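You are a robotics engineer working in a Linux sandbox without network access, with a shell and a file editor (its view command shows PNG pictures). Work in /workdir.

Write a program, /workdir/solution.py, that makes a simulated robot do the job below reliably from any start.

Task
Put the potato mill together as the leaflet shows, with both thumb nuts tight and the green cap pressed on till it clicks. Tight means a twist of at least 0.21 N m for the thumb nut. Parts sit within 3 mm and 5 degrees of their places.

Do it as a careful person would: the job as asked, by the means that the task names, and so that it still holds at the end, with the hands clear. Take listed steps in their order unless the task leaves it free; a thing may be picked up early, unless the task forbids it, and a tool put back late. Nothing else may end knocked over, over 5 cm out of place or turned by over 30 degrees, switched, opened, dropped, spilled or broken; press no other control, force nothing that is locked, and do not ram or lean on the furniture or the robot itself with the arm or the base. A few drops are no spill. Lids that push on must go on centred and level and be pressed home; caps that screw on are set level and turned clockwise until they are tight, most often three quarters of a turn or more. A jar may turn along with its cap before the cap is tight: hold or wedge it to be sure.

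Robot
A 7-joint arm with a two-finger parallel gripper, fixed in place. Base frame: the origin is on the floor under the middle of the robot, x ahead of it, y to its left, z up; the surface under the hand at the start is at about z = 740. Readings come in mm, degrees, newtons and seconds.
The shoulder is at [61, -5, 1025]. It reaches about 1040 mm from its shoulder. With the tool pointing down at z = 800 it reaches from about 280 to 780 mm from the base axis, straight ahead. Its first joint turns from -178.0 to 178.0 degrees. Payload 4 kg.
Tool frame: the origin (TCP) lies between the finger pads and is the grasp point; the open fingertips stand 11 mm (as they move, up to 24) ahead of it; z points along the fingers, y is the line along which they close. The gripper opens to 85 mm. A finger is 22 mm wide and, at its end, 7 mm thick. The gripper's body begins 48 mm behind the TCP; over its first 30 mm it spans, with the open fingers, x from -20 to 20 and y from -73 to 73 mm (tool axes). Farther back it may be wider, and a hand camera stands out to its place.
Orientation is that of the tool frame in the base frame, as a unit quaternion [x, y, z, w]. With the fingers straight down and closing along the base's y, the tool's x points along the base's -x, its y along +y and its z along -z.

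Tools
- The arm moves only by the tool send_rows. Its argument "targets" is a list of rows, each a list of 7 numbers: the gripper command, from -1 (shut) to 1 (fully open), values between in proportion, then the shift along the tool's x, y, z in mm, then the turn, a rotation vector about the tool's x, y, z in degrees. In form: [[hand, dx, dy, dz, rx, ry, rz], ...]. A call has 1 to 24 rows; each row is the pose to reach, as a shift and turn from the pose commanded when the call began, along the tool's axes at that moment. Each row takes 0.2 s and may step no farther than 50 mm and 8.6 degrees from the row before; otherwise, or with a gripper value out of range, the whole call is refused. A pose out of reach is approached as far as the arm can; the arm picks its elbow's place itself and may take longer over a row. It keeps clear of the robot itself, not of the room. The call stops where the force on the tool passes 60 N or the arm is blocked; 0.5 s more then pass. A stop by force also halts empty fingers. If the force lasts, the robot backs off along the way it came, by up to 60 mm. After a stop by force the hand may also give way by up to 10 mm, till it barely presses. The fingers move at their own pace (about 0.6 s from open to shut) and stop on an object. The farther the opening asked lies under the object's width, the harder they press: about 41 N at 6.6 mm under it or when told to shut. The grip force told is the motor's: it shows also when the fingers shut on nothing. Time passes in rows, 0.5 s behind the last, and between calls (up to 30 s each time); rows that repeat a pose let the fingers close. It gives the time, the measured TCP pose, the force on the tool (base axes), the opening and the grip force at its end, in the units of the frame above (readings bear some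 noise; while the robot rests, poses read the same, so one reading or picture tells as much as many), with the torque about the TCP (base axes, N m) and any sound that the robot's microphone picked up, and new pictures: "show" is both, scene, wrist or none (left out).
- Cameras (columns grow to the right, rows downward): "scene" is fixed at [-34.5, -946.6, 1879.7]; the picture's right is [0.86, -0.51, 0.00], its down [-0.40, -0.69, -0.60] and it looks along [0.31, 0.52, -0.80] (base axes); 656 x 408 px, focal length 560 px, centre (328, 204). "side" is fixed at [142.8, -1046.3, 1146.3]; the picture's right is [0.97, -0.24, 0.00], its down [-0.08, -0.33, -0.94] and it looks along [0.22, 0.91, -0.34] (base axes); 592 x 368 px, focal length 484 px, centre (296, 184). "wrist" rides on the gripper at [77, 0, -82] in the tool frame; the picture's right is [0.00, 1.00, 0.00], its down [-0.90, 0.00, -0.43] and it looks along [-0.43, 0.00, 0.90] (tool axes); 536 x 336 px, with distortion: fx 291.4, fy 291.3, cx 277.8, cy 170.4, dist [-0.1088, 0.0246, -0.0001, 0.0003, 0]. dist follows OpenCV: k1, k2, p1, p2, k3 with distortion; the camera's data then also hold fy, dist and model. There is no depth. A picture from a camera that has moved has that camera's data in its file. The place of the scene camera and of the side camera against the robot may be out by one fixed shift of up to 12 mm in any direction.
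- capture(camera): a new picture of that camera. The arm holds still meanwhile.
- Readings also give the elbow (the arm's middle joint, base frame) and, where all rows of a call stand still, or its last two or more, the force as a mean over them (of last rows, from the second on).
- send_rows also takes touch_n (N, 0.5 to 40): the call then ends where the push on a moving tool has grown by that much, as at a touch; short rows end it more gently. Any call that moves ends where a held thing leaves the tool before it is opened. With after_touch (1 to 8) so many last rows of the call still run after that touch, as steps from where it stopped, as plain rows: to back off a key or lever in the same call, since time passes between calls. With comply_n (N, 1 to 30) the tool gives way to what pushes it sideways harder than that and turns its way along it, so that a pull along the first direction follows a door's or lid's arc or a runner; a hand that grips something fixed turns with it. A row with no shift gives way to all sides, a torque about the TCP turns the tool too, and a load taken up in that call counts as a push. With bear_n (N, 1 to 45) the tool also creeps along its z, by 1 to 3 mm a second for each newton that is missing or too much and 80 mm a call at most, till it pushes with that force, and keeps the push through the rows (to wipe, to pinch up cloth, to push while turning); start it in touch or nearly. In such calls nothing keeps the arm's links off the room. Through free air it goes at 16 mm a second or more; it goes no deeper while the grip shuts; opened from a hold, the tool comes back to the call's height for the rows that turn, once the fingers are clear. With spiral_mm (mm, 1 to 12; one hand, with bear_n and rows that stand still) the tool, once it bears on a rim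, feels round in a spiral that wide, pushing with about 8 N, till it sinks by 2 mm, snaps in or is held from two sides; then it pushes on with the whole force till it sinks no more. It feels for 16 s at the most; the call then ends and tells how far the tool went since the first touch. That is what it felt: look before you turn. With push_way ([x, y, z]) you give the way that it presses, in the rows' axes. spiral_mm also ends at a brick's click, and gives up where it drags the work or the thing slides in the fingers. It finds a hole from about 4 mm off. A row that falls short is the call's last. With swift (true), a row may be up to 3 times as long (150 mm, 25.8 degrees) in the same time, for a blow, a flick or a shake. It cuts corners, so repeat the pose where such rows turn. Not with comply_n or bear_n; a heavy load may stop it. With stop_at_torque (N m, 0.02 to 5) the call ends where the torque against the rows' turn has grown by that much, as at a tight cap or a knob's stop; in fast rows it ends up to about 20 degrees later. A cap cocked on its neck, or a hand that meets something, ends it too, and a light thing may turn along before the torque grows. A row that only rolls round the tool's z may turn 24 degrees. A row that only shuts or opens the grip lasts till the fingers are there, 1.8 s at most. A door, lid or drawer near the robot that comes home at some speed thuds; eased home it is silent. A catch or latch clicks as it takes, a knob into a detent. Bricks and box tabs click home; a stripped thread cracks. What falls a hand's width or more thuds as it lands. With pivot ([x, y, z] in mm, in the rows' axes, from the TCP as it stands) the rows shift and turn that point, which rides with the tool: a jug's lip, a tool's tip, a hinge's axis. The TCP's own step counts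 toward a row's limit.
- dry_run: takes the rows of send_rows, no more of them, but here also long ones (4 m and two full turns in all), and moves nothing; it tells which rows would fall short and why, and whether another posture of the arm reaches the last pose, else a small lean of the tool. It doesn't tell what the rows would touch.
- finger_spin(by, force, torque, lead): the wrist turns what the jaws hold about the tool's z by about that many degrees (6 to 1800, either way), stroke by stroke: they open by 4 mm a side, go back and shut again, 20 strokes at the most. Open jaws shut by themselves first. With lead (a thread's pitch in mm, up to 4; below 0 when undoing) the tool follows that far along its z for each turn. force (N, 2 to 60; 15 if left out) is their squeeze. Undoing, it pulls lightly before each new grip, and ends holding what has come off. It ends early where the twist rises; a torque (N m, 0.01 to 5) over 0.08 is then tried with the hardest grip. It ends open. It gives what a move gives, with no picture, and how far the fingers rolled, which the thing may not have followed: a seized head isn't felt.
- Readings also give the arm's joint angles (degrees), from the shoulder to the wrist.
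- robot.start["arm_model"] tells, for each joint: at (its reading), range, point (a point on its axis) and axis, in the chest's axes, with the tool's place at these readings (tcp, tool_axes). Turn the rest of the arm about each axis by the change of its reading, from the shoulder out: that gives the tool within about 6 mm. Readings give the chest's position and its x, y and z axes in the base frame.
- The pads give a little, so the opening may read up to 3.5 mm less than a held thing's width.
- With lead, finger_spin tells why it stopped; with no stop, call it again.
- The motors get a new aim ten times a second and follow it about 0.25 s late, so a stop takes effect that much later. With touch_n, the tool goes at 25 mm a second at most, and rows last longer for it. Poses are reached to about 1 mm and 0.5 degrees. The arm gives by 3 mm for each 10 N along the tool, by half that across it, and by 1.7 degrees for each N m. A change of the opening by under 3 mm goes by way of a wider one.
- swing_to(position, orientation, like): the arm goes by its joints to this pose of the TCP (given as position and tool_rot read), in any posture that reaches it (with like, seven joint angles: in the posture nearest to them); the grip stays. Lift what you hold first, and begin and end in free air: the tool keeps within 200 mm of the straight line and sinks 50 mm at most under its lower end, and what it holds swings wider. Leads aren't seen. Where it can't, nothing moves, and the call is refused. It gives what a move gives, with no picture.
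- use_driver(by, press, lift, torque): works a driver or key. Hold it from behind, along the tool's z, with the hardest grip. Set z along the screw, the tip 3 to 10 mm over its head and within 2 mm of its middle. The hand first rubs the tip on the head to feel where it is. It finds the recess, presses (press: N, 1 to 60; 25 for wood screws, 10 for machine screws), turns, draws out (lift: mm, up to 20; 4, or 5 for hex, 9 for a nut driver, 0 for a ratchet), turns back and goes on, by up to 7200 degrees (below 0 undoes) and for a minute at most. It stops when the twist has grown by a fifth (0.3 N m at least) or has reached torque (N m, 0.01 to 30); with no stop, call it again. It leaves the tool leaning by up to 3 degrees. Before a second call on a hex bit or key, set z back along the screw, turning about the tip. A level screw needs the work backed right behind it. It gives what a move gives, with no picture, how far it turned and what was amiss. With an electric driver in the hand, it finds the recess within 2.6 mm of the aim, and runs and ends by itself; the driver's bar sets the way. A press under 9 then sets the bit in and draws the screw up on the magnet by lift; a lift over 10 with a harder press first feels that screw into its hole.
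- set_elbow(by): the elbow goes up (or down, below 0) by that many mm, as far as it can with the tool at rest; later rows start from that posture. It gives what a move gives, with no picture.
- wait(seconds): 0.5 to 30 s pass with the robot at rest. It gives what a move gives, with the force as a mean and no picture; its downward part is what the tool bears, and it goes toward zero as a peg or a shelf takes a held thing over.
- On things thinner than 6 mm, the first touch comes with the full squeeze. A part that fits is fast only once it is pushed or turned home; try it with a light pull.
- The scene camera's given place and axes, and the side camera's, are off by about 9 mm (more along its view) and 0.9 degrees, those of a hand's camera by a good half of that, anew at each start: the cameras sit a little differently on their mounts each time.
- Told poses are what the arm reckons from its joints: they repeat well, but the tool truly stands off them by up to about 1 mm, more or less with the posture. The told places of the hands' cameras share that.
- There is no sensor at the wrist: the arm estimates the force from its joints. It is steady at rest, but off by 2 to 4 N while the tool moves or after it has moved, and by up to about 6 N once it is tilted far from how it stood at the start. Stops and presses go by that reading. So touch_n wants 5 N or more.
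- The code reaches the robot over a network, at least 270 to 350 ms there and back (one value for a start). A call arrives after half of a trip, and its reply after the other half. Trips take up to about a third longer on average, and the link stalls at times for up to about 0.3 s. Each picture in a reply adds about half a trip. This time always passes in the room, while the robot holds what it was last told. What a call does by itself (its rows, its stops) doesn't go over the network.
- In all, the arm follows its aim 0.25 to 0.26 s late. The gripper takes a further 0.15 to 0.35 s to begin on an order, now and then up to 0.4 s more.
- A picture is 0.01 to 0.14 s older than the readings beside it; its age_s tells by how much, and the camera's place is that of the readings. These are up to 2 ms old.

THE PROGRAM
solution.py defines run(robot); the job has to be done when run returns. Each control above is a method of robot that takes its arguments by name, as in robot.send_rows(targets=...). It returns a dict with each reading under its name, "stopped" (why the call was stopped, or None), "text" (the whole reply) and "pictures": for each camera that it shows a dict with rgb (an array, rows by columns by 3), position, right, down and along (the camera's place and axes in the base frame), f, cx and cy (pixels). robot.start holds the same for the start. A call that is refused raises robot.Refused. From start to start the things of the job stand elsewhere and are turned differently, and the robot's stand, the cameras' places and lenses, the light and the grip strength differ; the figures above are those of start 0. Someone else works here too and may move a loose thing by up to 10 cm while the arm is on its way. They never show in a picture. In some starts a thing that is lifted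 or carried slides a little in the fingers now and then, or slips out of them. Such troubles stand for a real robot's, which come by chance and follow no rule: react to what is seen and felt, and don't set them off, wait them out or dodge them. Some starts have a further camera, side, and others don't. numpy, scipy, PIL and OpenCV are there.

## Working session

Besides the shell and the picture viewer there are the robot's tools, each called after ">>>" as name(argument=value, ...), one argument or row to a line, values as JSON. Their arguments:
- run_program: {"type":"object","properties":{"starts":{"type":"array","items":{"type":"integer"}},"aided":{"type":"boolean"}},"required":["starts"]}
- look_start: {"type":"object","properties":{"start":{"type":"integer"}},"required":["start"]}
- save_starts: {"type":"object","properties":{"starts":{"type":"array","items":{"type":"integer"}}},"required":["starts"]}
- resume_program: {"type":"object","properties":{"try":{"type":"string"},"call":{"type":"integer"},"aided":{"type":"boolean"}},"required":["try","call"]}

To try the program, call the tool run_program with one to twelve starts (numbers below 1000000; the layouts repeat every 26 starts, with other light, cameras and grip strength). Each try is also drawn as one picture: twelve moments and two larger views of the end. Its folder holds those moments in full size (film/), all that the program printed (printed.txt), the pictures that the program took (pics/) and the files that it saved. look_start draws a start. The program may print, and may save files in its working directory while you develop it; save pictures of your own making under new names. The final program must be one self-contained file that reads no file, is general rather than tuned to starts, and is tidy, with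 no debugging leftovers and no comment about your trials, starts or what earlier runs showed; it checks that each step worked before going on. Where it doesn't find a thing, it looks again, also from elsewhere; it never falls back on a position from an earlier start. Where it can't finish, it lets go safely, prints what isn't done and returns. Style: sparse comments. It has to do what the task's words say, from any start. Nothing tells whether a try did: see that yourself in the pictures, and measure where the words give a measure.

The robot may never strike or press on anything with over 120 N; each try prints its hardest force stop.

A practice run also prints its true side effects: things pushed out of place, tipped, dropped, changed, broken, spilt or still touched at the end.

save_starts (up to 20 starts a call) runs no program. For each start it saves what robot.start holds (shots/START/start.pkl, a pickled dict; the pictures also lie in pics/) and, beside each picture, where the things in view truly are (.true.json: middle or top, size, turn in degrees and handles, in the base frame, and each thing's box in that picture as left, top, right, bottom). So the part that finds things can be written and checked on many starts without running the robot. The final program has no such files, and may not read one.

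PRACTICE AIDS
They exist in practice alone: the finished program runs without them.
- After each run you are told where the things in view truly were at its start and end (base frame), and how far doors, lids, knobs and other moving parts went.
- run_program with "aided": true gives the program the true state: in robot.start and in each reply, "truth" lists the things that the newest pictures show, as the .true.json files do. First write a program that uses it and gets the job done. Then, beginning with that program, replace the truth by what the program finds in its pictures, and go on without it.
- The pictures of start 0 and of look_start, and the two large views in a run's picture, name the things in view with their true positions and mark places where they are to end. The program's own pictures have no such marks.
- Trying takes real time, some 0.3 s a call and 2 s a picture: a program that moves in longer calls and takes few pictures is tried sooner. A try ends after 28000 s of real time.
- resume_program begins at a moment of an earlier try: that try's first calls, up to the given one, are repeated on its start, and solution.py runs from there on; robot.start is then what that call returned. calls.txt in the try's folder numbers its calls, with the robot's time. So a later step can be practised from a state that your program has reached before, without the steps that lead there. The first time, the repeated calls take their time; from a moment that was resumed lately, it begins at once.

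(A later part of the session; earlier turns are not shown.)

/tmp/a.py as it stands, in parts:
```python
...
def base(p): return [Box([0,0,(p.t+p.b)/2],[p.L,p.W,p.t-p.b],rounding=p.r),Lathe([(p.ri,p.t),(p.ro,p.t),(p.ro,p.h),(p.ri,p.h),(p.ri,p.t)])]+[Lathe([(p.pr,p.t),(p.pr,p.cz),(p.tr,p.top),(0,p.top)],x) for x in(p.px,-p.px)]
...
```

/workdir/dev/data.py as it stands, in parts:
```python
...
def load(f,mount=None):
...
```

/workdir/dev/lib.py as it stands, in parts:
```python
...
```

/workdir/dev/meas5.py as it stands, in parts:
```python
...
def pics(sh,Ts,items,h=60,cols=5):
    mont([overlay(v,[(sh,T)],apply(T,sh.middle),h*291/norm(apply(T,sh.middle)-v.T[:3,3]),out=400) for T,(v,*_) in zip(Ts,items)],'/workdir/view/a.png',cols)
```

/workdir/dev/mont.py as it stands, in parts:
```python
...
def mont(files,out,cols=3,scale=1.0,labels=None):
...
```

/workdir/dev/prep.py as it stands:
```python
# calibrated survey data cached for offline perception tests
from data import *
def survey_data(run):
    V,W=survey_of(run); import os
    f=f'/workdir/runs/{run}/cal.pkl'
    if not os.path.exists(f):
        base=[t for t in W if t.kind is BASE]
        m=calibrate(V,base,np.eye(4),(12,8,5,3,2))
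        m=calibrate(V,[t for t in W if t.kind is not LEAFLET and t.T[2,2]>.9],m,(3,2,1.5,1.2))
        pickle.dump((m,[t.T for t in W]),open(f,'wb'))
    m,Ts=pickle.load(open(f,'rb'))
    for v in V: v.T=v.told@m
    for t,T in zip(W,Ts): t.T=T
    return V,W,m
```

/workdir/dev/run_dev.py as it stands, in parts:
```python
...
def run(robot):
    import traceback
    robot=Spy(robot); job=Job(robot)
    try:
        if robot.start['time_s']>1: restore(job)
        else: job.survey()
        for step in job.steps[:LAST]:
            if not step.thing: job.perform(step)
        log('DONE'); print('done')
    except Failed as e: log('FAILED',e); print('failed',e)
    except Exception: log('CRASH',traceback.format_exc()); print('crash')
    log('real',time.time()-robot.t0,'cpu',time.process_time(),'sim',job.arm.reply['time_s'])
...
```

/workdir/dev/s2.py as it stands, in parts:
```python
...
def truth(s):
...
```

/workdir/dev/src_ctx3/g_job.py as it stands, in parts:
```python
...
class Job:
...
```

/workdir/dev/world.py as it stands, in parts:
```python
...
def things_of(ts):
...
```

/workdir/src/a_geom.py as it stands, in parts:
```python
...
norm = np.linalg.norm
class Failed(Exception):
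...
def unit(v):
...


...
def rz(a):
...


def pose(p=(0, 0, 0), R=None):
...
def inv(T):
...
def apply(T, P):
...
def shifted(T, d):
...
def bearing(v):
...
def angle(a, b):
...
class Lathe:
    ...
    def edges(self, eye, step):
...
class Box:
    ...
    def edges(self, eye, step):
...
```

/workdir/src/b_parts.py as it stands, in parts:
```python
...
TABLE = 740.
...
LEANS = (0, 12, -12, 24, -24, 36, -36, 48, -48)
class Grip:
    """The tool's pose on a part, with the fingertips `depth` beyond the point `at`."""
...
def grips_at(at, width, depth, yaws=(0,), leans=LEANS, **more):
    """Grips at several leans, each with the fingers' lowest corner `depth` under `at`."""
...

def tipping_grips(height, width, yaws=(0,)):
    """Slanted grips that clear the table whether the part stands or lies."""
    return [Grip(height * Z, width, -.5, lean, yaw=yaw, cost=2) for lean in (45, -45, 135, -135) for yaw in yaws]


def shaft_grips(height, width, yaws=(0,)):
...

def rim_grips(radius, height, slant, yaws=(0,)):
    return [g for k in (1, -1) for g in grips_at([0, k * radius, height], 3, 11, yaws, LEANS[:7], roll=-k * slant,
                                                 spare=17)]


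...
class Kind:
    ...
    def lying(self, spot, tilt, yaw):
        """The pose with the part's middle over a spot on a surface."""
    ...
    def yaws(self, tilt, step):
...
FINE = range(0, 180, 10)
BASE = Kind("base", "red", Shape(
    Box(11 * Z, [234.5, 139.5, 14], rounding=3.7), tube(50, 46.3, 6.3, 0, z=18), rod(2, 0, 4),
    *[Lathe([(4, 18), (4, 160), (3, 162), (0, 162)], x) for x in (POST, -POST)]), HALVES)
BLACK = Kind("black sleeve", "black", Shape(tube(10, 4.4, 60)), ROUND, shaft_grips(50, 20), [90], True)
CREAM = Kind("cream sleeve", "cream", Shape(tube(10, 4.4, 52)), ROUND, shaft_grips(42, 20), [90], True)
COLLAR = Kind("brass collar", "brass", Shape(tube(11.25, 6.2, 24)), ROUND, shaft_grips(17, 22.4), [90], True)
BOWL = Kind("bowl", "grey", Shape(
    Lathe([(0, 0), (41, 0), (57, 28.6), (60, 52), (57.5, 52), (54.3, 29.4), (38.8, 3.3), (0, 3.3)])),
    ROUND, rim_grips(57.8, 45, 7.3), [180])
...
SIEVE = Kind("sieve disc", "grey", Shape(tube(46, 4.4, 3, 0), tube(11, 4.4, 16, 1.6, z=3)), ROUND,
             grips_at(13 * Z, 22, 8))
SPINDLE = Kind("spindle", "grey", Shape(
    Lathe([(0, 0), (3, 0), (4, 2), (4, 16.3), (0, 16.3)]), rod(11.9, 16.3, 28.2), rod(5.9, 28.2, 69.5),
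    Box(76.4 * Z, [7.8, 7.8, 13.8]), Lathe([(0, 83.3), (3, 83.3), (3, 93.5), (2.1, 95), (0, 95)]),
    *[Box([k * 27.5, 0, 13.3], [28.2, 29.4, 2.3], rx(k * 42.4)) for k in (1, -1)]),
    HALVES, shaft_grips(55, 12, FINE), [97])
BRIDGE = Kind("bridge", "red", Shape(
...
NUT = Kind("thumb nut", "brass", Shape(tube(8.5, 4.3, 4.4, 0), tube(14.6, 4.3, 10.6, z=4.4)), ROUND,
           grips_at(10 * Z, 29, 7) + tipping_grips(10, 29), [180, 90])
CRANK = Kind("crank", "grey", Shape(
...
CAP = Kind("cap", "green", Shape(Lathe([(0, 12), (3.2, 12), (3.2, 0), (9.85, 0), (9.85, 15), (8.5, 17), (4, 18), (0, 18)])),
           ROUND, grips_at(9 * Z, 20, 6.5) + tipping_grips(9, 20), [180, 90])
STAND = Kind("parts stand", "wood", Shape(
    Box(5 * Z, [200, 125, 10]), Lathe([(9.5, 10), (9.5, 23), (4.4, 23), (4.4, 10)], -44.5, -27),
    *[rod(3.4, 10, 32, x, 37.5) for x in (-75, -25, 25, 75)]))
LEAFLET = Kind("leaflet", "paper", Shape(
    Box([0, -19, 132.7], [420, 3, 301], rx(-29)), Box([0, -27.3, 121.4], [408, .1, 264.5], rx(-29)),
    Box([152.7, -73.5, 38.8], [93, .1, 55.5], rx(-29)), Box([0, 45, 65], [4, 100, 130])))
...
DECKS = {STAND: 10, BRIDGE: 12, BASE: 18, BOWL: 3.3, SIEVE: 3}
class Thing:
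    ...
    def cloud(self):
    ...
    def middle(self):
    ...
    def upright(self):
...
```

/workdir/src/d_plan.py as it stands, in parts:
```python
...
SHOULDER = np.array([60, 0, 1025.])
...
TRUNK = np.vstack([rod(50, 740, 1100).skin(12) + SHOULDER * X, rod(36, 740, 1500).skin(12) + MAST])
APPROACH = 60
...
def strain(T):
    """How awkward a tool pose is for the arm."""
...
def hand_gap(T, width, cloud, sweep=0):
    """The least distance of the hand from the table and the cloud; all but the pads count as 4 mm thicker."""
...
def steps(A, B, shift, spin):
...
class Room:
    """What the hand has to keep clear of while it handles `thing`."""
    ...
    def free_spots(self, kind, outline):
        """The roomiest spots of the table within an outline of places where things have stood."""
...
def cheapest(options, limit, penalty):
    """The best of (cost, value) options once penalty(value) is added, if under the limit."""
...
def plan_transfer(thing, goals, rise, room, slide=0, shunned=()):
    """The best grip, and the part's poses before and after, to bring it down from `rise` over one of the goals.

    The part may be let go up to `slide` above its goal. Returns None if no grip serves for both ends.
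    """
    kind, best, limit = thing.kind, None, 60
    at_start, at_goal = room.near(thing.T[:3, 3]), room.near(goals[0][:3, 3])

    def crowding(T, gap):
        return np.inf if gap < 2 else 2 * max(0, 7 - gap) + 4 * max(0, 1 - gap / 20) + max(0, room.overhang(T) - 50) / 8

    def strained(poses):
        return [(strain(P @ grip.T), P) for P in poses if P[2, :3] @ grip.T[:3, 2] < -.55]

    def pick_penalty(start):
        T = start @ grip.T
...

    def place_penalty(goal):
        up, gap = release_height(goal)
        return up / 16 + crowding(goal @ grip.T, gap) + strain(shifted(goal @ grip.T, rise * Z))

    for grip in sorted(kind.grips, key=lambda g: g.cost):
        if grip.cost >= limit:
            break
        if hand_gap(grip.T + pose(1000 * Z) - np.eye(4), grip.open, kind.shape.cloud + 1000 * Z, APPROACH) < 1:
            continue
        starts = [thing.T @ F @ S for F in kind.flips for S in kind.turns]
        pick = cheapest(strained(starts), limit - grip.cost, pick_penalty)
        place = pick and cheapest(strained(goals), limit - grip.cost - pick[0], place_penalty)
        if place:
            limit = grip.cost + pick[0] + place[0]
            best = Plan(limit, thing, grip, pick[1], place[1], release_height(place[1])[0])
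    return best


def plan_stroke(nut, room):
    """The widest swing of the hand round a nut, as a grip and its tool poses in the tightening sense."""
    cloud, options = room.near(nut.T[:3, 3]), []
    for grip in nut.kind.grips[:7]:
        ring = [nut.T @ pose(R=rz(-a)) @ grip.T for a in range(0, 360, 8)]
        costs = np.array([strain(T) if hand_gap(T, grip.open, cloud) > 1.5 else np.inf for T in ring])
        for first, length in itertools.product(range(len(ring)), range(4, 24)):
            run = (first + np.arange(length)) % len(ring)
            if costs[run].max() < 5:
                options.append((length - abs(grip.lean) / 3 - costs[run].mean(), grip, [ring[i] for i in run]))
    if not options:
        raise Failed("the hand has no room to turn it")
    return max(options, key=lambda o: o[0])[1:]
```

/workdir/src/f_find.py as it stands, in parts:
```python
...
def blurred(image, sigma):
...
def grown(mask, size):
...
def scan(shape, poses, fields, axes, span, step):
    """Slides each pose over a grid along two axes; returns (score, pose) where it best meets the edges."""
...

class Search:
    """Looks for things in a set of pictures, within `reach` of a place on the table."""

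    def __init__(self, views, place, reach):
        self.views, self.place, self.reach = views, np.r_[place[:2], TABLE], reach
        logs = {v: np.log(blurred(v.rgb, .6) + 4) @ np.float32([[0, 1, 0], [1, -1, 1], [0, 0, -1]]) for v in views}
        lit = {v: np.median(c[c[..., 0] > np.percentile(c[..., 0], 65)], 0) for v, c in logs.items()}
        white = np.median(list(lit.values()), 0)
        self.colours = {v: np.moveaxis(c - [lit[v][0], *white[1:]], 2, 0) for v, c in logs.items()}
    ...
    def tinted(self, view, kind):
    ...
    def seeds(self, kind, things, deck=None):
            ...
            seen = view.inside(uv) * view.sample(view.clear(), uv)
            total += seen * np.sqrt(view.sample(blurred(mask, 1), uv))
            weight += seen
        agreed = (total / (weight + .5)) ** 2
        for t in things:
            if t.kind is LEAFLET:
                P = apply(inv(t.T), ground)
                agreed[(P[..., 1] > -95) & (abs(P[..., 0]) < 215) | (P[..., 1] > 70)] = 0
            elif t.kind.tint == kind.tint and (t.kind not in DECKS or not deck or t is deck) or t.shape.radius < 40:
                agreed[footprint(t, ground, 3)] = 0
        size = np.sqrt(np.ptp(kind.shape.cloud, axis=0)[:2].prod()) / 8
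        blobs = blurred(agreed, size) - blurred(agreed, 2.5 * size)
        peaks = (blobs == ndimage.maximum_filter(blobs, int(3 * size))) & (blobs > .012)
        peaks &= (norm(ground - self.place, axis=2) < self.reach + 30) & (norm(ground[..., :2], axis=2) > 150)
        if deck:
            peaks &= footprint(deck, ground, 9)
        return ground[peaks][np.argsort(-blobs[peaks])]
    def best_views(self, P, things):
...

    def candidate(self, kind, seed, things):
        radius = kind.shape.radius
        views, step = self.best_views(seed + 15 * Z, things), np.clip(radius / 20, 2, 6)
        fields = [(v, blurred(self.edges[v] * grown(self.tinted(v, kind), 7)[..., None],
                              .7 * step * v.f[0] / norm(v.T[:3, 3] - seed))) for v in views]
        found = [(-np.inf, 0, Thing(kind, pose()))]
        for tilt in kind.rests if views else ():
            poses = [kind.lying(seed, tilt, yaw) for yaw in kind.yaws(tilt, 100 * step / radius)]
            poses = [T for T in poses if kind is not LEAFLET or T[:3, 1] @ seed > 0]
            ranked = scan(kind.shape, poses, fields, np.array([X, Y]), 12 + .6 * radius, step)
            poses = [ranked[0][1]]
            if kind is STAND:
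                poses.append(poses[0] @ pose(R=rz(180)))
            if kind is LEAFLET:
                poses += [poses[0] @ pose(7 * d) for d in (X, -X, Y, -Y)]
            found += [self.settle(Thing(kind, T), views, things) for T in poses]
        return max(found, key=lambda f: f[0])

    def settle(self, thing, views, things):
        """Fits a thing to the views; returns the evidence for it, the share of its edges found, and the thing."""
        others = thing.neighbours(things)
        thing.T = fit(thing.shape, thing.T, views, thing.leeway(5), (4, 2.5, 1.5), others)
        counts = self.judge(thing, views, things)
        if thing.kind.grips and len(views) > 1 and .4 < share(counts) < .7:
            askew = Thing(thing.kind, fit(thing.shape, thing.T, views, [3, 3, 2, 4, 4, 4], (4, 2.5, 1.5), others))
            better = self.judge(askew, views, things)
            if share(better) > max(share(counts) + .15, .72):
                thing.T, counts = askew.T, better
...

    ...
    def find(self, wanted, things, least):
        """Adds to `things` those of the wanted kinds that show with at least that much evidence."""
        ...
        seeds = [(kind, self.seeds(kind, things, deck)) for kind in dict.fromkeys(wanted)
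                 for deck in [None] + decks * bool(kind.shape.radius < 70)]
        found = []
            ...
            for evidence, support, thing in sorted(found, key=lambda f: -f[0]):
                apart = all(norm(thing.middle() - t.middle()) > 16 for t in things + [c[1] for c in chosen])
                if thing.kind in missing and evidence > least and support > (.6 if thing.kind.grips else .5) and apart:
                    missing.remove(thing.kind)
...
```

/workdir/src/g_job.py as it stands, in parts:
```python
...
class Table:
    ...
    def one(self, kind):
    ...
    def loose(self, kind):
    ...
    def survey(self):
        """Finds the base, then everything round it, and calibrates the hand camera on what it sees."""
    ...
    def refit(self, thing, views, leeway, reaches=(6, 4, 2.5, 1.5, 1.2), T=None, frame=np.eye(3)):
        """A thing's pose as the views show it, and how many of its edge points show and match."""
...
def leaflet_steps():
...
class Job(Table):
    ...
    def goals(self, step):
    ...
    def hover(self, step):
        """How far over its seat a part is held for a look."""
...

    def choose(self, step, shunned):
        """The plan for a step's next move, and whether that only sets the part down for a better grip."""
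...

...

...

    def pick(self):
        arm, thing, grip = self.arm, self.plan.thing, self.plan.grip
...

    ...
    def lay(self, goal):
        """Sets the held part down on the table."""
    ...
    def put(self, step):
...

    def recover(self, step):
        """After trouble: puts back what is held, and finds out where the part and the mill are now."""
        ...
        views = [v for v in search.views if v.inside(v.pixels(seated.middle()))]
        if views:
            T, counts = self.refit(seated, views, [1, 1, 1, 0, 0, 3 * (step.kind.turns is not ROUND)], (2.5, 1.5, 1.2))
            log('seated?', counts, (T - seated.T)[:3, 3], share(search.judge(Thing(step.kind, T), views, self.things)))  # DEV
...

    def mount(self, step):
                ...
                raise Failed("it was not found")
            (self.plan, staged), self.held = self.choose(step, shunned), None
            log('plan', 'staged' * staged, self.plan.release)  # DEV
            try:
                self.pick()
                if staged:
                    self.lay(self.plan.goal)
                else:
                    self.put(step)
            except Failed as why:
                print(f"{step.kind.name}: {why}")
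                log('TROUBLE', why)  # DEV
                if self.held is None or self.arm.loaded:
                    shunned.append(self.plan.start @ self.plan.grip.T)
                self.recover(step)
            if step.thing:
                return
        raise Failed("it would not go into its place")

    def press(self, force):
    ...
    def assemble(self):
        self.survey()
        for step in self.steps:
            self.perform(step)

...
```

```bash
cd /workdir && python - <<'E'
p='src/f_find.py'; s=open(p).read()
a=s.index("    def candidate("); b=s.index("    def settle(")
s=s[:a]+'''    def fields(self, kind, spot, blur, things):
        """The best views of a spot, each with its edges of the kind's colour blurred by so many mm."""
        return [(v, blurred(self.edges[v] * grown(self.tinted(v, kind), 7)[..., None],
                            blur * v.f[0] / norm(v.T[:3, 3] - spot))) for v in self.best_views(spot + 15 * Z, things)]

    def candidate(self, kind, seed, things):
        radius, plane = kind.shape.radius, np.array([X, Y])
        step = np.clip(radius / 20, 2, 6)
        fields, found = self.fields(kind, seed, .7 * step, things), [(-np.inf, 0, Thing(kind, pose()))]
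        for tilt in kind.rests if fields else ():
            poses = [kind.lying(seed, tilt, yaw) for yaw in kind.yaws(tilt, 100 * step / radius)]
            poses = [T for T in poses if kind is not LEAFLET or T[:3, 1] @ seed > 0]
            T = scan(kind.shape, poses, fields, plane, 12 + .6 * radius, step)[0][1]
            if radius > 110:
                fields = self.fields(kind, T[:3, 3], 1.3, things) or fields
                poses = [T @ pose(R=rz(a + flip)) for a in np.arange(-4, 4.1, .8) for flip in (0, 180)[:1 + (kind is STAND)]]
                T = scan(kind.shape, poses, fields, plane, 20, 2)[0][1]
            found.append(self.settle(Thing(kind, T), [f[0] for f in fields], things))
        return max(found, key=lambda f: f[0])

'''+s[b:]
s=s.replace("t.kind.tint == kind.tint and (t.kind not in DECKS or not deck or t is deck) or t.shape.radius < 40:","t.kind.tint == kind.tint or t.shape.radius < 40:")
s=s.replace('''                 for deck in [None] + decks * bool(kind.shape.radius < 70)]''','''                 for deck in [None] + [d for d in decks if kind.shape.radius < 70 and d.kind.tint != kind.tint]]''')
s=s.replace('''                apart = all(norm(thing.middle() - t.middle()) > 16 for t in things + [c[1] for c in chosen])
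''','''                apart = not any(clash(thing, t) for t in things + [c[1] for c in chosen])
''')
s=s.replace('''class Search:''','''def clash(a, b):
    """Whether two things would be in one place. The sieve's holes look like the edges of any grey part."""
    if b.kind is SIEVE and a.kind.tint == "grey":
        return norm((a.middle() - b.middle())[:2]) < 48
    return norm(a.middle() - b.middle()) < 16


class Search:''')
open(p,'w').write(s)
E
export OMP_NUM_THREADS=1 OPENBLAS_NUM_THREADS=1
(python dev/findtest.py 008_start{0,1,2,3,4,5} > view/ft_a.txt 2>&1 &) ; python dev/findtest.py 008_start{6,7,8,9,10,11} > view/ft_b.txt 2>&1; sleep 10; cat view/ft_a.txt view/ft_b.txt
```

```text
008_start0
  t 37
008_start1
  t 42
008_start2
    BAD leaflet err 5.5 2.3 ev [42.17  0.56] rival [-44.53   0.16]
     thumb nut err 0.1 0.0 ev [11.02  0.8 ] rival [8.5  0.59]
     thumb nut err 0.0 0.0 ev [10.5   0.87] rival [8.5  0.59]
    missing ['black sleeve'] 4.9
    BAD spindle err 5.9 7.2 ev [53.24  0.77] rival [-0.93  0.42]
  t 48
008_start3
  t 50
008_start4
     leaflet err 2.9 0.6 ev [111.8    0.71] rival [-80.95   0.22]
  t 41
008_start5
  t 47
008_start6
  t 50
008_start7
     leaflet err 3.4 0.2 ev [93.49  0.71] rival [-57.05   0.17]
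  t 53
008_start8
     leaflet err 2.6 0.0 ev [144.82   0.79] rival [-76.82   0.18]
  t 37
008_start9
  t 48
008_start10
     leaflet err 3.6 2.1 ev [26.08  0.52] rival [-49.78   0.22]
     thumb nut err 0.1 0.0 ev [15.1   0.89] rival [8.27 0.59]
  t 54
008_start11
     cream sleeve err 3.3 0.7 ev [24.57  0.87] rival [-13.31   0.15]
  t 43
```

```bash
cd /workdir && export OMP_NUM_THREADS=1 OPENBLAS_NUM_THREADS=1 && python - <<'E'
p='src/f_find.py'; s=open(p).read()
s=s.replace('''            if radius > 110:
                fields = self.fields(kind, T[:3, 3], 1.3, things) or fields
                poses = [T @ pose(R=rz(a + flip)) for a in np.arange(-4, 4.1, .8) for flip in (0, 180)[:1 + (kind is STAND)]]
                T = scan(kind.shape, poses, fields, plane, 20, 2)[0][1]
''','''            for fine in (3, 1.5) if radius > 110 else ():
                fields = self.fields(kind, T[:3, 3], .7 * fine, things) or fields
                poses = [T @ pose(R=rz(a * fine / 2.5 + flip)) for a in range(-6, 7) for flip in (0, 180)[:1 + (kind is STAND)]]
                T = scan(kind.shape, poses, fields, plane, 10 * fine, fine)[0][1]
''')
open(p,'w').write(s)
E
cat > dev/t2.py <<'E'
from prep import *
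np.set_printoptions(precision=2,suppress=True,linewidth=200)
for s in sys.argv[1:]:
    V,W,m=survey_data('008_start'+s); base=[t for t in W if t.kind is BASE][0]; w=[w for w in W if w.kind is LEAFLET][0]
    S=Search(V,base.T[:3,3],620); things=[base]; S.find([LEAFLET],things,4)
    print(s,[(np.round(f[:2],2),(inv(w.T)@f[2].T)[:2,3].round(),bearing((inv(w.T)@f[2].T)[:3,0]).round(1)) for f in S.found][:2])
E
(python dev/t2.py 0 1 2 3 4 5 > view/ft_a.txt &); python dev/t2.py 6 7 8 9 10 11; sleep 3; cat view/ft_a.txt
```

```text
6 [(array([139.  ,   0.79]), array([-0., -1.]), np.float64(-0.2)), (array([-118.06,    0.06]), array([-353., -260.]), np.float64(115.5))]
7 [(array([95.24,  0.71]), array([-0.,  3.]), np.float64(-0.2)), (array([-65.16,   0.24]), array([-586., -139.]), np.float64(90.0))]
8 [(array([149.16,   0.8 ]), array([-2.,  2.]), np.float64(0.1))]
9 [(array([95.54,  0.72]), array([-1.,  1.]), np.float64(-0.8)), (array([-69.  ,   0.23]), array([-299., -622.]), np.float64(100.8))]
10 [(array([125.32,   0.78]), array([ 0., -1.]), np.float64(0.3)), (array([-56.05,   0.2 ]), array([  -4., -573.]), np.float64(-82.1))]
11 [(array([142.01,   0.78]), array([-2., -1.]), np.float64(-0.5)), (array([-56.86,   0.24]), array([-303., -451.]), np.float64(-29.7))]
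0 [(array([118.38,   0.74]), array([0., 3.]), np.float64(0.0)), (array([-97.31,   0.17]), array([-453., -288.]), np.float64(59.3))]
1 [(array([125.7 ,   0.75]), array([ 2., -1.]), np.float64(-0.3)), (array([-99.57,   0.09]), array([-297., -331.]), np.float64(-62.0))]
2 [(array([126.81,   0.78]), array([-2.,  0.]), np.float64(-0.5)), (array([-38.85,   0.18]), array([-149., -773.]), np.float64(-4.5))]
3 [(array([114.49,   0.76]), array([-0., -2.]), np.float64(-0.3)), (array([-45.9 ,   0.26]), array([-349., -614.]), np.float64(106.1))]
4 [(array([112.3 ,   0.71]), array([-2.,  2.]), np.float64(-0.6)), (array([-88.8 ,   0.19]), array([-316., -583.]), np.float64(101.4))]
5 [(array([87.12,  0.71]), array([2., 0.]), np.float64(0.2)), (array([-84.44,   0.1 ]), array([-252., -322.]), np.float64(92.3))]
```

```bash
cd /workdir && export OMP_NUM_THREADS=1 OPENBLAS_NUM_THREADS=1 && cat > dev/plantest.py <<'E'
import sys,time; sys.path.insert(0,'dev')
from lib import *
from s2 import truth
exec(open('dev/world.py').read())
def log(*a): pass
odd=sys.argv[1]=='odd'
for s in map(int,sys.argv[2:]):
    W=things_of(truth(s)+(truth(s+26) if s<14 else [])); base=[t for t in W if t.kind is BASE][0]
    if s<12: W=things_of(truth(s)+[t for f in sorted(glob.glob(f'runs/008_start{s}/p*.pkl')) for t in pickle.load(open(f,'rb'))['truth']]); base=[t for t in W if t.kind is BASE][0]
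    if not any(t.kind is LEAFLET for t in W):
        ahead=s in (0,2,4,7,11,12); d=X if ahead else Y
        m=max((t.cloud()@d).max() for t in W if abs((t.middle()-base.middle())@np.cross(Z,d))<240)
        p=base.T[:3,3]+(m+12+96-base.T[:3,3]@d)*d; W.append(Thing(LEAFLET,pose(p,rz(-90*ahead))))
    job=Job.__new__(Job); job.things=W; job.steps=leaflet_steps(); job.outline=np.vstack([t.cloud() for t in W if t.kind is not LEAFLET])
    out=[];t0=time.time(); rng=np.random.default_rng(s)
    for step in job.steps:
        k=step.kind; o=k.name[:4]+':'
        if not job.loose(k):
            out.append(o+'?'); t=Thing(k,job.goals(step)[0]); t.placed=True; W.append(t); continue
        if odd and len(k.rests)>1 and k is not BOWL:
            for t in job.loose(k):
                if t.upright() and t.T[2,3]<741: t.T=k.lying(np.r_[t.middle()[:2],TABLE],rng.choice(k.rests[1:]),rng.uniform(0,360))
            o+=f'[{angle(t.T[:3,2],Z):.0f}]'
        for i in range(4):
            try: p,staged=job.choose(step,[])
            except Failed: o+='NONE'; t=job.loose(k)[0]; break
            t=p.thing; o+=f'{p.grip.lean:.0f}/{p.cost:.0f}'+(f'^{p.release}' if p.release else '')+'>'*staged
            t.T=p.goal
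            if not staged: break
        t.T=job.goals(step)[0]; t.placed=True
        if k is NUT:
            try: g,path=plan_stroke(t,Room(W,t)); o+=f'({g.lean:.0f},{len(path)})'
            except Failed: o+='(NOSTROKE)'
        out.append(o)
    print(s,*out,round(time.time()-t0),flush=True)
E
(python dev/plantest.py no $(seq 0 12) > view/pa.txt 2>&1 &); python dev/plantest.py no $(seq 13 25) > view/pb.txt 2>&1; sleep 20; cat view/pa.txt view/pb.txt
```

```text
0 blac:0/5^48 blac:0/5^48 bowl:0/1 hopp:0/1 siev:0/3 spin:-12/1 crea:0/2 crea:-12/5 bras:12/4 brid:-24/5 thum:0/4(0,23) thum:12/4(0,23) cran:0/4 cap:0/3 8
1 blac:0/5^48 blac:0/5^48 bowl:0/1 hopp:0/1 siev:0/3 spin:0/0 crea:0/3 crea:0/2 bras:-12/4 brid:-12/5 thum:0/4(0,23) thum:0/4(0,23) cran:0/5 cap:-12/4 7
2 blac:-12/6^48 blac:24/12^40 bowl:12/2 hopp:12/3 siev:0/4 spin:NONE crea:0/2 crea:24/15 bras:12/5 brid:0/4 thum:-12/3(0,23) thum:-24/9(24,16) cran:12/8 cap:12/4 7
3 blac:0/5^48 blac:12/6^48 bowl:0/0 hopp:0/1 siev:0/3 spin:0/0 crea:0/3 crea:24/15 bras:12/4 brid:-12/2 thum:0/2(0,23) thum:12/4(0,23) cran:0/4 cap:0/3 7
4 blac:0/5^48 blac:12/7^48 bowl:0/1 hopp:0/1 siev:0/4 spin:0/0 crea:0/3 crea:-12/6 bras:-12/4 brid:-12/6 thum:0/3(0,23) thum:-12/4(0,23) cran:24/13 cap:0/3 8
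5 blac:0/6^48 blac:-36/9 bowl:0/1 hopp:0/3 siev:0/3 spin:0/0 crea:0/4 crea:0/4 bras:-12/4 brid:0/5 thum:0/4(0,23) thum:0/4(0,23) cran:-12/6 cap:NONE 15
6 blac:0/5^48 blac:0/6^48 bowl:0/1 hopp:0/1 siev:0/4 spin:0/0 crea:0/3 crea:-12/5 bras:12/4 brid:-12/6 thum:-12/3(0,23) thum:0/3(0,23) cran:0/4 cap:0/5 9
7 blac:0/5^48 blac:12/6^48 bowl:0/1 hopp:0/1 siev:0/3 spin:12/1 crea:0/3 crea:0/3 bras:-12/5 brid:0/5 thum:0/3(0,23) thum:36/9(0,23) cran:12/9 cap:0/3 6
8 blac:0/5^48 blac:-36/10^8 bowl:0/1 hopp:0/1 siev:0/3 spin:0/1 crea:0/3 crea:0/4 bras:12/6 brid:-12/4 thum:0/3(0,23) thum:0/4(0,23) cran:0/6 cap:0/3 7
9 blac:0/5^48 blac:36/10 bowl:0/2 hopp:0/3 siev:0/3 spin:0/0 crea:0/3 crea:12/6 bras:NONE brid:0/4 thum:0/3(0,23) thum:0/3(0,23) cran:0/6 cap:0/3 9
10 blac:0/6^48 blac:NONE bowl:0/0 hopp:0/5 siev:0/3 spin:NONE crea:0/2 crea:0/3 bras:12/5 brid:-12/4 thum:0/2(0,23) thum:0/3(0,23) cran:0/5 cap:-12/4 7
11 blac:0/5^48 blac:-36/6 bowl:0/1 hopp:0/2 siev:0/3 spin:0/0 crea:-12/3 crea:NONE bras:12/4 brid:-36/12 thum:-12/3(0,23) thum:0/4(0,23) cran:0/5 cap:-12/4 8
12 blac:0/5^48 blac:-36/6 bowl:0/0 hopp:0/1 siev:0/3 spin:0/0 crea:0/2 crea:0/3 bras:-12/5 brid:-24/6 thum:0/3(0,23) thum:-12/3(0,23) cran:12/3 cap:-12/4 12
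13 blac:0/5^48 blac:0/6^48 bowl:0/2 hopp:12/4 siev:0/3 spin:12/1 crea:0/3 crea:-24/21 bras:12/7 brid:-12/4 thum:0/3(0,23) thum:12/4(0,23) cran:0/6 cap:-12/4 9
14 blac:0/5^48 blac:0/6^48 bowl:0/2 hopp:12/5 siev:0/3 spin:0/0 crea:-12/5 crea:36/18 bras:12/5 brid:0/5 thum:0/3(0,23) thum:0/3(0,23) cran:24/14 cap:-12/5 8
15 blac:0/5^48 blac:12/7^48 bowl:0/0 hopp:0/1 siev:0/3 spin:36/9 crea:0/2 crea:-12/3 bras:12/6 brid:-12/2 thum:0/2(0,23) thum:0/2(0,23) cran:0/4 cap:0/3 11
16 blac:0/5^48 blac:0/5^48 bowl:0/1 hopp:12/2 siev:0/5 spin:0/0 crea:-12/4 crea:24/10 bras:-12/4 brid:0/4 thum:0/3(0,23) thum:12/4(0,23) cran:0/6 cap:12/6 7
17 blac:0/5^48 blac:24/7^40 bowl:0/1 hopp:0/1 siev:0/3 spin:0/0 crea:0/3 crea:12/5 bras:12/4 brid:0/3 thum:0/3(0,23) thum:12/6(0,23) cran:0/6 cap:12/5 6
18 blac:12/7^48 blac:NONE bowl:0/1 hopp:0/1 siev:0/3 spin:-24/6 crea:0/3 crea:0/3 bras:-12/4 brid:-24/7 thum:-12/3(0,23) thum:12/5(0,23) cran:0/8 cap:0/3 6
19 blac:12/6^48 blac:12/6^48 bowl:0/1 hopp:0/4 siev:0/3 spin:0/0 crea:0/3 crea:0/5 bras:-12/4 brid:-12/6 thum:0/3(0,23) thum:0/3(0,23) cran:-24/14 cap:-12/4 8
20 blac:12/7^48 blac:-48/23 bowl:0/1 hopp:0/6 siev:0/3 spin:36/8 crea:0/3 crea:12/6 bras:-12/4 brid:-12/3 thum:0/2(0,23) thum:0/3(0,23) cran:0/5 cap:-12/4 10
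21 blac:0/5^48 blac:0/6^48 bowl:0/1 hopp:0/4 siev:0/3 spin:12/1 crea:0/3 crea:0/5 bras:-24/9 brid:-12/5 thum:-12/3(0,23) thum:0/4(0,23) cran:0/6 cap:-12/5 9
22 blac:0/5^48 blac:0/5^48 bowl:0/0 hopp:0/3 siev:0/3 spin:0/0 crea:0/2 crea:0/2 bras:-12/4 brid:-12/5 thum:-12/3(0,23) thum:24/4(0,23) cran:24/6 cap:0/3 8
23 blac:0/5^48 blac:12/7^48 bowl:0/1 hopp:0/2 siev:0/5 spin:24/5 crea:-12/5 crea:-45/15>0/3 bras:-12/4 brid:-12/5 thum:0/3(0,23) thum:0/4(0,23) cran:0/5 cap:NONE 15
24 blac:0/5^48 blac:0/6^48 bowl:0/0 hopp:0/1 siev:0/3 spin:0/0 crea:-12/3 crea:0/3 bras:-12/4 brid:-12/5 thum:0/2(0,23) thum:0/4(0,23) cran:0/4 cap:0/4 7
25 blac:12/6^48 blac:12/6^48 bowl:0/1 hopp:12/3 siev:0/3 spin:24/3 crea:0/2 crea:-36/18 bras:-12/4 brid:-12/5 thum:0/3(0,23) thum:0/3(0,23) cran:0/4 cap:-12/4 9
```

```bash
cd /workdir && export OMP_NUM_THREADS=1 OPENBLAS_NUM_THREADS=1 && cat > dev/lay.py <<'E'
import sys,time; sys.path.insert(0,'dev')
from lib import *
from s2 import truth
exec(open('/workdir/dev/world.py').read())
def log(*a): pass
def layout(s):
    T=truth(s)+(truth(s+26) if s<14 else [])
    for f in sorted(glob.glob(f'/workdir/runs/008_start{s}/p*.pkl')+glob.glob(f'/workdir/runs/012_start{s}/p00[0-2]*.pkl')): T+=pickle.load(open(f,'rb'))['truth'] or []
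    W=things_of(T); base=[t for t in W if t.kind is BASE][0]
    if not any(t.kind is LEAFLET for t in W):
        ahead=s in (0,2,4,7,11,12); d=X if ahead else Y
        m=max((t.cloud()@d).max() for t in W if abs((t.middle()-base.middle())@np.cross(Z,d))<240)
        p=base.T[:3,3]+(m+12+96-base.T[:3,3]@d)*d; W.append(Thing(LEAFLET,pose(p,rz(-90*ahead))))
    return W
def topmap(W,c,h=200,out=400,extra=()):
    im=np.full((out,out,3),255,np.uint8); s=out/2/h
    col={'red':(0,0,220),'green':(0,160,0),'brass':(0,170,220),'cream':(120,200,230),'wood':(60,110,160),'black':(0,0,0),'grey':(140,140,140),'paper':(230,180,120)}
    def dot(P,cc):
        for p in P: cv2.circle(im,(int(out/2+s*(p[0]-c[0])),int(out/2-s*(p[1]-c[1]))),1,cc,-1)
    dot(TRUNK,(255,0,255))
    for t in sorted(W,key=lambda t:-t.shape.radius): dot(t.cloud(),col[t.kind.tint])
    for P in extra: dot(P,(255,0,0))
    d=unit((SHOULDER-c)[:2]); cv2.arrowedLine(im,(out//2+int(150*d[0]),out//2-int(150*d[1])),(out//2+int(190*d[0]),out//2-int(190*d[1])),(255,0,255),2)
    return im
E
cat > dev/t2.py <<'E'
from lay import *
ims=[];L=[]
for s,k in ((2,SPINDLE),(5,CAP),(9,COLLAR),(10,BLACK),(10,SPINDLE),(11,CREAM),(18,BLACK),(23,CAP)):
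    W=layout(s); t=min([t for t in W if t.kind is k],key=lambda t:t.T[2,2])
    ims.append(topmap(W,t.middle())); L.append(f'{s} {k.name} r{norm((t.middle()-SHOULDER)[:2]):.0f}')
    print(L[-1],t.T[:3,3].round(),t.T[:3,2].round(2))
for i,l in zip(ims,L): cv2.putText(i,l,(5,390),0,.6,(0,0,0),1)
mont(ims,'/workdir/view/a.png',4)
E
python dev/t2.py
```

```text
2 spindle r652 [398. 510. 763.] [ 0.05  0.98 -0.21]
5 cap r663 [176. 653. 740.] [0. 0. 1.]
9 brass collar r724 [146. 719. 740.] [0. 0. 1.]
10 black sleeve r652 [295. 595. 749.] [1.   0.03 0.  ]
10 spindle r496 [364. 438. 755.] [-0.94 -0.32 -0.12]
11 cream sleeve r672 [ 455. -521.  749.] [-0.16 -0.99  0.  ]
18 black sleeve r676 [361. 576. 749.] [-0.07  1.    0.  ]
23 cap r619 [ 51. 619. 740.] [0. 0. 1.]
```

View /workdir/view/a.png

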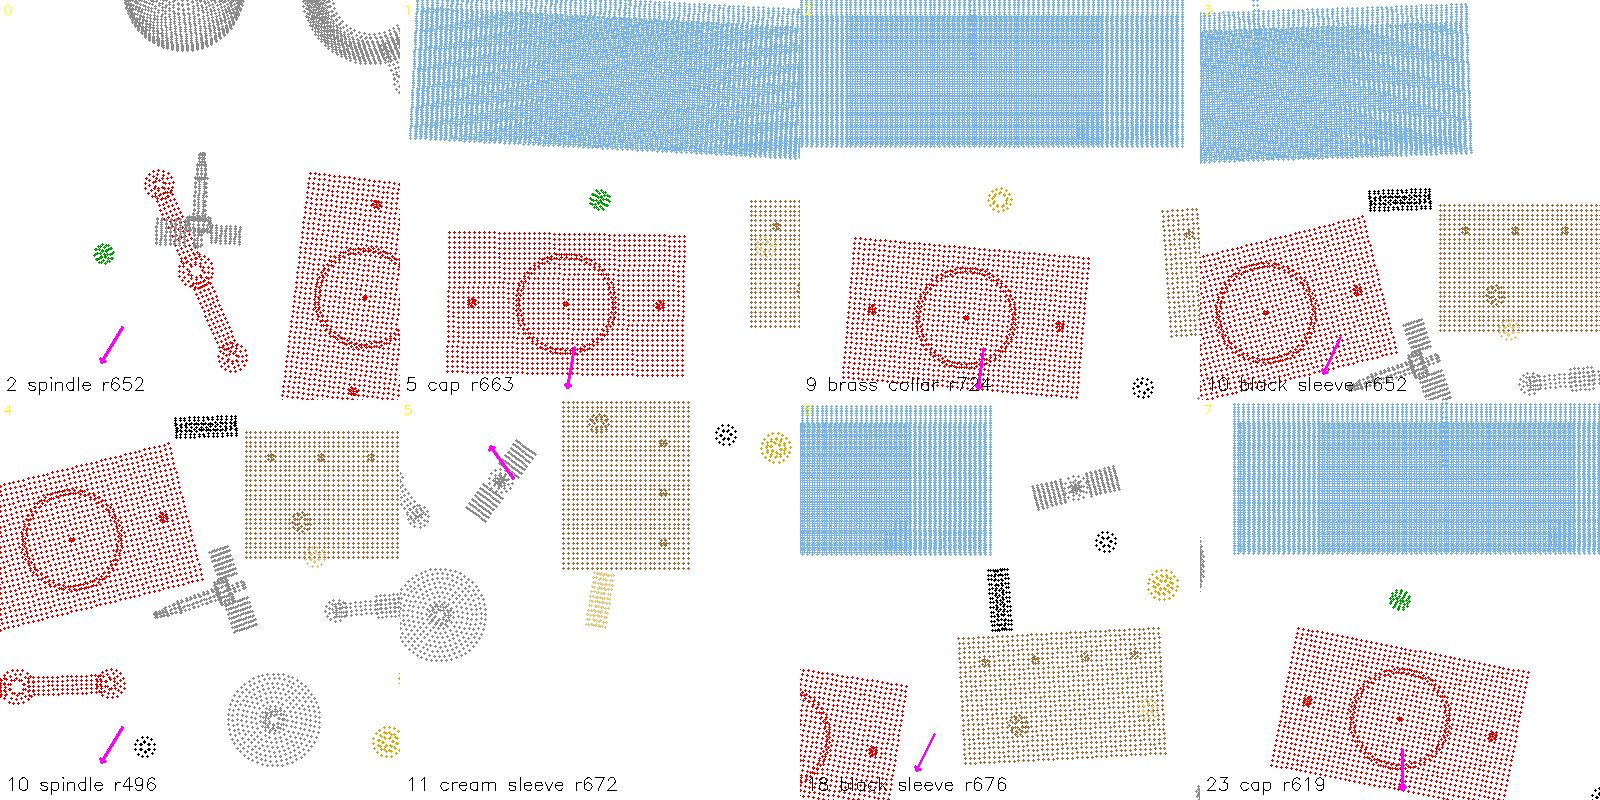

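```bash
cd /workdir && export OMP_NUM_THREADS=1 OPENBLAS_NUM_THREADS=1 && python - <<'E'
p='src/b_parts.py'; s=open(p).read()
a=s.index("def tipping_grips"); b=s.index("def rim_grips")
s=s[:a]+'''def tipping_grips(height, width, yaws=(0,), leans=(45, -45)):
    """Slanted grips that clear the table whether the part stands or lies."""
    return [Grip(height * Z, width, -.5, lean, yaw=yaw, cost=2) for lean in leans for yaw in yaws]


def side_grips(height, width, depth, yaws=(0,)):
    """Grips from above on a part that lies on its side."""
    return [Grip(height * Z, width, depth - abs(off) / 5.5, side + off, yaw=yaw, cost=abs(off) / 12 - 5)
            for side in (90, -90) for off in LEANS[:5] for yaw in yaws]


def sleeve_grips(length, width):
    height = length - min(10, .3 * length)
    return grips_at(height * Z, width, 13) + tipping_grips(height, width) + side_grips(length / 2, width, 7)


def knob_grips(height, width, depth):
    """For a squat part, which may also lie on its side or its head."""
    return (grips_at(height * Z, width, depth) + tipping_grips(height, width, leans=(45, -45, 135, -135))
            + side_grips(height, width, 7) + [Grip(height * Z, width, 2.5, 180)])


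'''+s[b:]
s=s.replace("shaft_grips(50, 20)","sleeve_grips(60, 20)").replace("shaft_grips(42, 20)","sleeve_grips(52, 20)").replace("shaft_grips(17, 22.4)","sleeve_grips(24, 22.4)")
s=s.replace("HALVES, shaft_grips(55, 12, FINE), [97])","HALVES, grips_at(55 * Z, 12, 13, FINE) + tipping_grips(55, 12, FINE[7:12], (45, -45, 51, -51))\n    + side_grips(43, 12, 6, FINE[7:12]), [97])")
s=s.replace("grips_at(10 * Z, 29, 7) + tipping_grips(10, 29)","knob_grips(10, 29, 7)").replace("grips_at(9 * Z, 20, 6.5) + tipping_grips(9, 20)","knob_grips(9, 20, 6.5)")
open(p,'w').write(s)

p='src/d_plan.py'; s=open(p).read()
s=s.replace('''        if hand_gap(grip.T + pose(1000 * Z) - np.eye(4), grip.open, kind.shape.cloud + 1000 * Z, APPROACH) < 1:
            continue
        starts = [thing.T @ F @ S for F in kind.flips for S in kind.turns]
        pick = cheapest(strained(starts), limit - grip.cost, pick_penalty)
        place = pick and cheapest(strained(goals), limit - grip.cost - pick[0], place_penalty)
''','''        if not facing(starts) or not facing(goals):
            continue
        if hand_gap(shifted(grip.T, 1000 * Z), grip.open, kind.shape.cloud + 1000 * Z, APPROACH) < 1:
            continue
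        pick = cheapest([(strain(S @ grip.T), S) for S in facing(starts)], limit - grip.cost, pick_penalty)
        place = pick and cheapest([(strain(G @ grip.T), G) for G in facing(goals)], limit - grip.cost - pick[0],
                                  place_penalty)
''').replace('''    def strained(poses):
        return [(strain(P @ grip.T), P) for P in poses if P[2, :3] @ grip.T[:3, 2] < -.55]
''','''    def facing(poses):
        """Those at which the hand comes from above, with the fingers about level."""
        return [P for P in poses if P[2, :3] @ grip.T[:3, 2] < -.55 and abs(P[2, :3] @ grip.T[:3, 1]) < .45]
''').replace('''    kind, best, limit = thing.kind, None, 60
''','''    kind, best, limit = thing.kind, None, 60
    starts = [thing.T @ F @ S for F in kind.flips for S in kind.turns]
''')
s=s.replace('''def plan_stroke(''','''def plan_setting_down(thing, spot, room, shunned=()):
    """Ways to bring a part to a spot on the table: standing, or else lying so that it can be stood up from there."""
    kind = thing.kind
    choices = [[kind.lying(spot, 0, yaw) for yaw in range(0, 360, 15)]]
    if not thing.upright():
        homeward = bearing(SHOULDER - spot) + 90
        choices += [[kind.lying(spot, tilt, homeward + yaw) @ S for S in kind.turns]
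                    for tilt in kind.rests[:0:-1] for yaw in (0, 50, -50, 100, -100)]
    return filter(None, (plan_transfer(thing, goals, 35, room, 0, shunned) for goals in choices))


def plan_stroke(''')
open(p,'w').write(s)

p='src/g_job.py'; s=open(p).read()
a=s.index("    def choose("); b=s.index("    def pick(")
s=s[:a]+'''    def route(self, step, thing, room, shunned, spots, depth):
        """The cost of getting a part to its seat with up to `depth` stops on the table, and the moves for it."""
        plan = plan_transfer(thing, self.goals(step), self.hover(step), room, step.slide, shunned)
        best = (plan.cost, [plan]) if plan else (np.inf, [])
        for spot in spots if depth and best[0] > 22 else ():
            for first in plan_setting_down(thing, spot, room, shunned):
                if first.cost + 8 < best[0]:
                    cost, rest = self.route(step, Thing(step.kind, first.goal), room, (), [spot], depth - 1)
                    best = min(best, (first.cost + cost + 8, [first] + rest), key=lambda b: b[0])
            if best[0] < 45:
                break
        return best

    def choose(self, step, shunned):
        """The moves that bring the handiest part of a step's kind to its seat."""
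        rooms = {t: Room(self.things, t) for t in self.loose(step.kind)}
        for depth in range(4):
            cost, moves = min((self.route(step, t, room, shunned, depth and room.free_spots(step.kind, self.outline), depth)
                               for t, room in rooms.items()), key=lambda b: b[0])
            if cost < (np.inf if depth else 22):
                return moves
        raise Failed("no grip was found for it")

    def plan_clearing(self, step):
        """A move that takes a part away before the growing mill walls it in, if one is needed."""
        base, index = self.one(BASE), self.steps.index(step)
        mill = [Thing(s.kind, base.T @ s.seat) for s in self.steps[:index]]
        later = [t for t in self.things if t.kind in [s.kind for s in self.steps[index:]] or not t.kind.grips]
        for thing in self.loose(step.kind):
            if norm((thing.middle() - base.middle())[:2]) < 250 and thing.upright():
                room = Room(later + mill, thing)
                plan = plan_transfer(thing, [thing.T @ S for S in step.kind.turns], 35, room)
                if plan is None or plan.cost > 24:
                    plans = [p for spot in Room(self.things + mill, thing).free_spots(step.kind, self.outline)
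                             for p in plan_setting_down(thing, spot, Room(self.things, thing))]
                    best = min(plans, key=lambda p: p.cost, default=None)
                    if best and (plan is None or best.cost < plan.cost - 10):
                        return best

'''+s[b:]
s=s.replace('''            (self.plan, staged), self.held = self.choose(step, shunned), None
            log('plan', 'staged' * staged, self.plan.release)  # DEV
            try:
                self.pick()
                if staged:
                    self.lay(self.plan.goal)
                else:
                    self.put(step)
            except Failed as why:
                print(f"{step.kind.name}: {why}")
                log('TROUBLE', why)  # DEV
                if self.held is None or self.arm.loaded:
                    shunned.append(self.plan.start @ self.plan.grip.T)
                self.recover(step)
            if step.thing:
                return
        raise Failed("it would not go into its place")
''','''            moves = self.choose(step, shunned)
            log('plan', [(m.grip.lean, round(m.cost)) for m in moves], moves[0].release)  # DEV
            self.attempt(step, moves[0], len(moves) == 1, shunned)
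            if step.thing:
                return
        raise Failed("it would not go into its place")

    def attempt(self, step, plan, final, shunned):
        self.plan, self.held = plan, None
        try:
            self.pick()
            if final:
                self.put(step)
            else:
                self.lay(plan.goal)
        except Failed as why:
            print(f"{step.kind.name}: {why}")
            log('TROUBLE', why)  # DEV
            if self.held is None or self.arm.loaded:
                shunned.append(plan.start @ plan.grip.T)
            self.recover(step, final)

    def clear_site(self):
        for step in self.steps[2:]:
            for _ in range(3):
                plan = self.plan_clearing(step)
                if plan is None:
                    break
                log('clearing', step.kind.name, plan.cost, plan.goal[:3, 3])  # DEV
                self.attempt(step, plan, False, [])
''')
s=s.replace("def recover(self, step):","def recover(self, step, final):").replace("        if views:\n            T, counts = self.refit(seated","        if views and final:\n            T, counts = self.refit(seated")
s=s.replace("        self.survey()\n        for step","        self.survey()\n        self.clear_site()\n        for step")
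open(p,'w').write(s)
p='dev/run_dev.py'; s=open(p).read()
s=s.replace("else: job.survey()","else: job.survey(); job.clear_site()")
open(p,'w').write(s)
E
cat > dev/plantest.py <<'E'
from lay import *
odd=sys.argv[1]=='odd'
for s in map(int,sys.argv[2:]):
    W=layout(s)
    job=Job.__new__(Job); job.things=W; job.steps=leaflet_steps(); job.outline=np.vstack([t.cloud() for t in W if t.kind is not LEAFLET])
    out=[];t0=time.time(); rng=np.random.default_rng(s)
    for step in job.steps[2:]:
        p=job.plan_clearing(step)
        if p: out.append(f'CLEAR-{step.kind.name}/{p.cost:.0f}'); p.thing.T=p.goal
    for step in job.steps:
        k=step.kind; o=k.name[:4]+':'
        if not job.loose(k):
            out.append(o+'?'); t=Thing(k,job.goals(step)[0]); t.placed=True; W.append(t); continue
        if odd and len(k.rests)>1 and k is not BOWL:
            for t in job.loose(k):
                if t.upright() and t.T[2,3]<741: t.T=k.lying(np.r_[t.middle()[:2],TABLE],rng.choice(k.rests[1:]),rng.uniform(0,360))
            o+=f'[{angle(t.T[:3,2],Z):.0f}]'
        t1=time.time()
        try:
            mv=job.choose(step,[]); t=mv[0].thing; o+='>'.join(f'{p.grip.lean:.0f}/{p.cost:.0f}' for p in mv)
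        except Failed: o+='NONE'; t=job.loose(k)[0]; mv=[]
        if time.time()-t1>10: o+=f'({time.time()-t1:.0f}s)'
        t.T=job.goals(step)[0]; t.placed=True
        if len(mv)!=1 or mv[0].cost>14 or odd and '[' in o: out.append(o)
    print(s,*out,round(time.time()-t0),flush=True)
E
(python dev/plantest.py no $(seq 0 12) > view/pa.txt 2>&1 &); python dev/plantest.py no $(seq 13 25) > view/pb.txt 2>&1; sleep 30; cat view/pa.txt view/pb.txt
```

```text
0 12
1 6
2 spin:NONE crea:24/15 8
3 crea:24/15 6
4 9
5 CLEAR-cap/2 9
6 11
7 5
8 6
9 CLEAR-brass collar/3 5
10 blac:-90/11>-45/17 spin:NONE(16s) 26
11 crea:66/6>45/22>0/3(20s) 27
13 CLEAR-cream sleeve/2 11
14 crea:36/18 9
15 12
16 6
17 6
18 blac:-114/6>45/32 7
19 6
20 blac:-48/23 6
21 10
22 5
23 CLEAR-cap/1 crea:-45/14>-12/5 10
24 7
25 CLEAR-cream sleeve/2 10
```

```bash
cd /workdir && export OMP_NUM_THREADS=1 OPENBLAS_NUM_THREADS=1 && cat view/pa.txt | tail -1; cat > dev/t2.py <<'E'
from lay import *
np.set_printoptions(precision=1,suppress=True,linewidth=200)
k=SPINDLE
L=k.lying(np.array([500,0,740.]),97,0); print(L, apply(L,k.shape.cloud)[:,2].min(),apply(L,[[0,0,43],[0,0,55],[0,0,95]]))
for g in k.grips:
    T=L@g.T
    if T[2,2]<-.55 and abs(T[2,1])<.1: print(g.lean,g.cost,'self',hand_gap(shifted(g.T,1000*Z),g.open,k.shape.cloud+1000*Z,60),'table',hand_gap(T,g.open,np.zeros((1,3))),angle(T[:3,2],-Z),T[:3,0])
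for s in (2,10):
    W=layout(s); job=Job.__new__(Job); job.things=W; job.steps=leaflet_steps(); job.outline=np.vstack([t.cloud() for t in W if t.kind is not LEAFLET])
    for step in job.steps[:5]: t=job.loose(step.kind)[0]; t.T=job.goals(step)[0]; t.placed=True
    t=job.loose(k)[0]; room=Room(W,t); spots=room.free_spots(k,job.outline); print(s,spots)
    for p in plan_setting_down(t,spots[0],room): print('  ',p.grip.lean,p.cost,p.goal[:3,2])
    step=job.steps[5]
    for g in k.grips:
        if abs(g.lean) in (45,51) and abs(g.T[0,1])>.99:
            print('   ',g.lean,[(round(strain(G@g.T),1),round(hand_gap(G@g.T,g.open,room.cloud,20),1)) for G in job.goals(step)])
E
python dev/t2.py
```

```text
12 12
[[  1.    0.    0.  500. ]
 [  0.   -0.1  -1.   47.1]
 [  0.    1.   -0.1 755.2]
 [  0.    0.    0.    1. ]] 740.0 [[500.    4.5 750. ]
 [500.   -7.4 748.5]
 [500.  -47.1 743.7]]
48.00000000000001 4.0 self 3.1424064851177143 table -1 49.000000000099604 [-0.  -0.7 -0.8]
45 5.75 self 4.362260929909647 table -1 52.000000000089535 [-0.  -0.6 -0.8]
51 6.25 self 5.02415132363412 table -1 46.00000000011065 [-0.  -0.7 -0.7]
90 2.5 self 4.0491239376900054 table 30 7.000000000933291 [-0.  -1.  -0.1]
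102 2.5 self 3.001127840231029 table 30 5.000000001309862 [ 0.  -1.   0.1]
78 2.5 self 4.021575117246515 table 30 19.00000000033281 [-0.  -0.9 -0.3]
114 2.5 self 1.093105602221117 table 30 17.000000000374836 [ 0.  -1.   0.3]
66 2.5 self 4.59508639425236 table 30 31.000000000190717 [-0.  -0.9 -0.5]
2 [array([382.4, 262.5, 740. ]), array([412.4, 712.5, 740. ]), array([472.4, 772.5, 740. ])]
    45 [(inf, np.float64(25.2)), (np.float64(3.1), np.float64(25.2))]
    -45 [(np.float64(1.9), np.float64(25.2)), (inf, np.float64(25.2))]
    51 [(inf, np.float64(19.9)), (np.float64(4.1), np.float64(19.9))]
    -51 [(np.float64(2.2), np.float64(19.9)), (inf, np.float64(19.9))]
10 [array([-66., 524., 740.]), array([384., 344., 740.]), array([-96., 404., 740.])]
    45 [(inf, np.float64(25.2)), (np.float64(8.5), np.float64(25.2))]
    -45 [(inf, np.float64(25.2)), (inf, np.float64(25.2))]
    51 [(inf, np.float64(19.9)), (np.float64(7.9), np.float64(19.9))]
    -51 [(inf, np.float64(19.9)), (inf, np.float64(19.9))]
```

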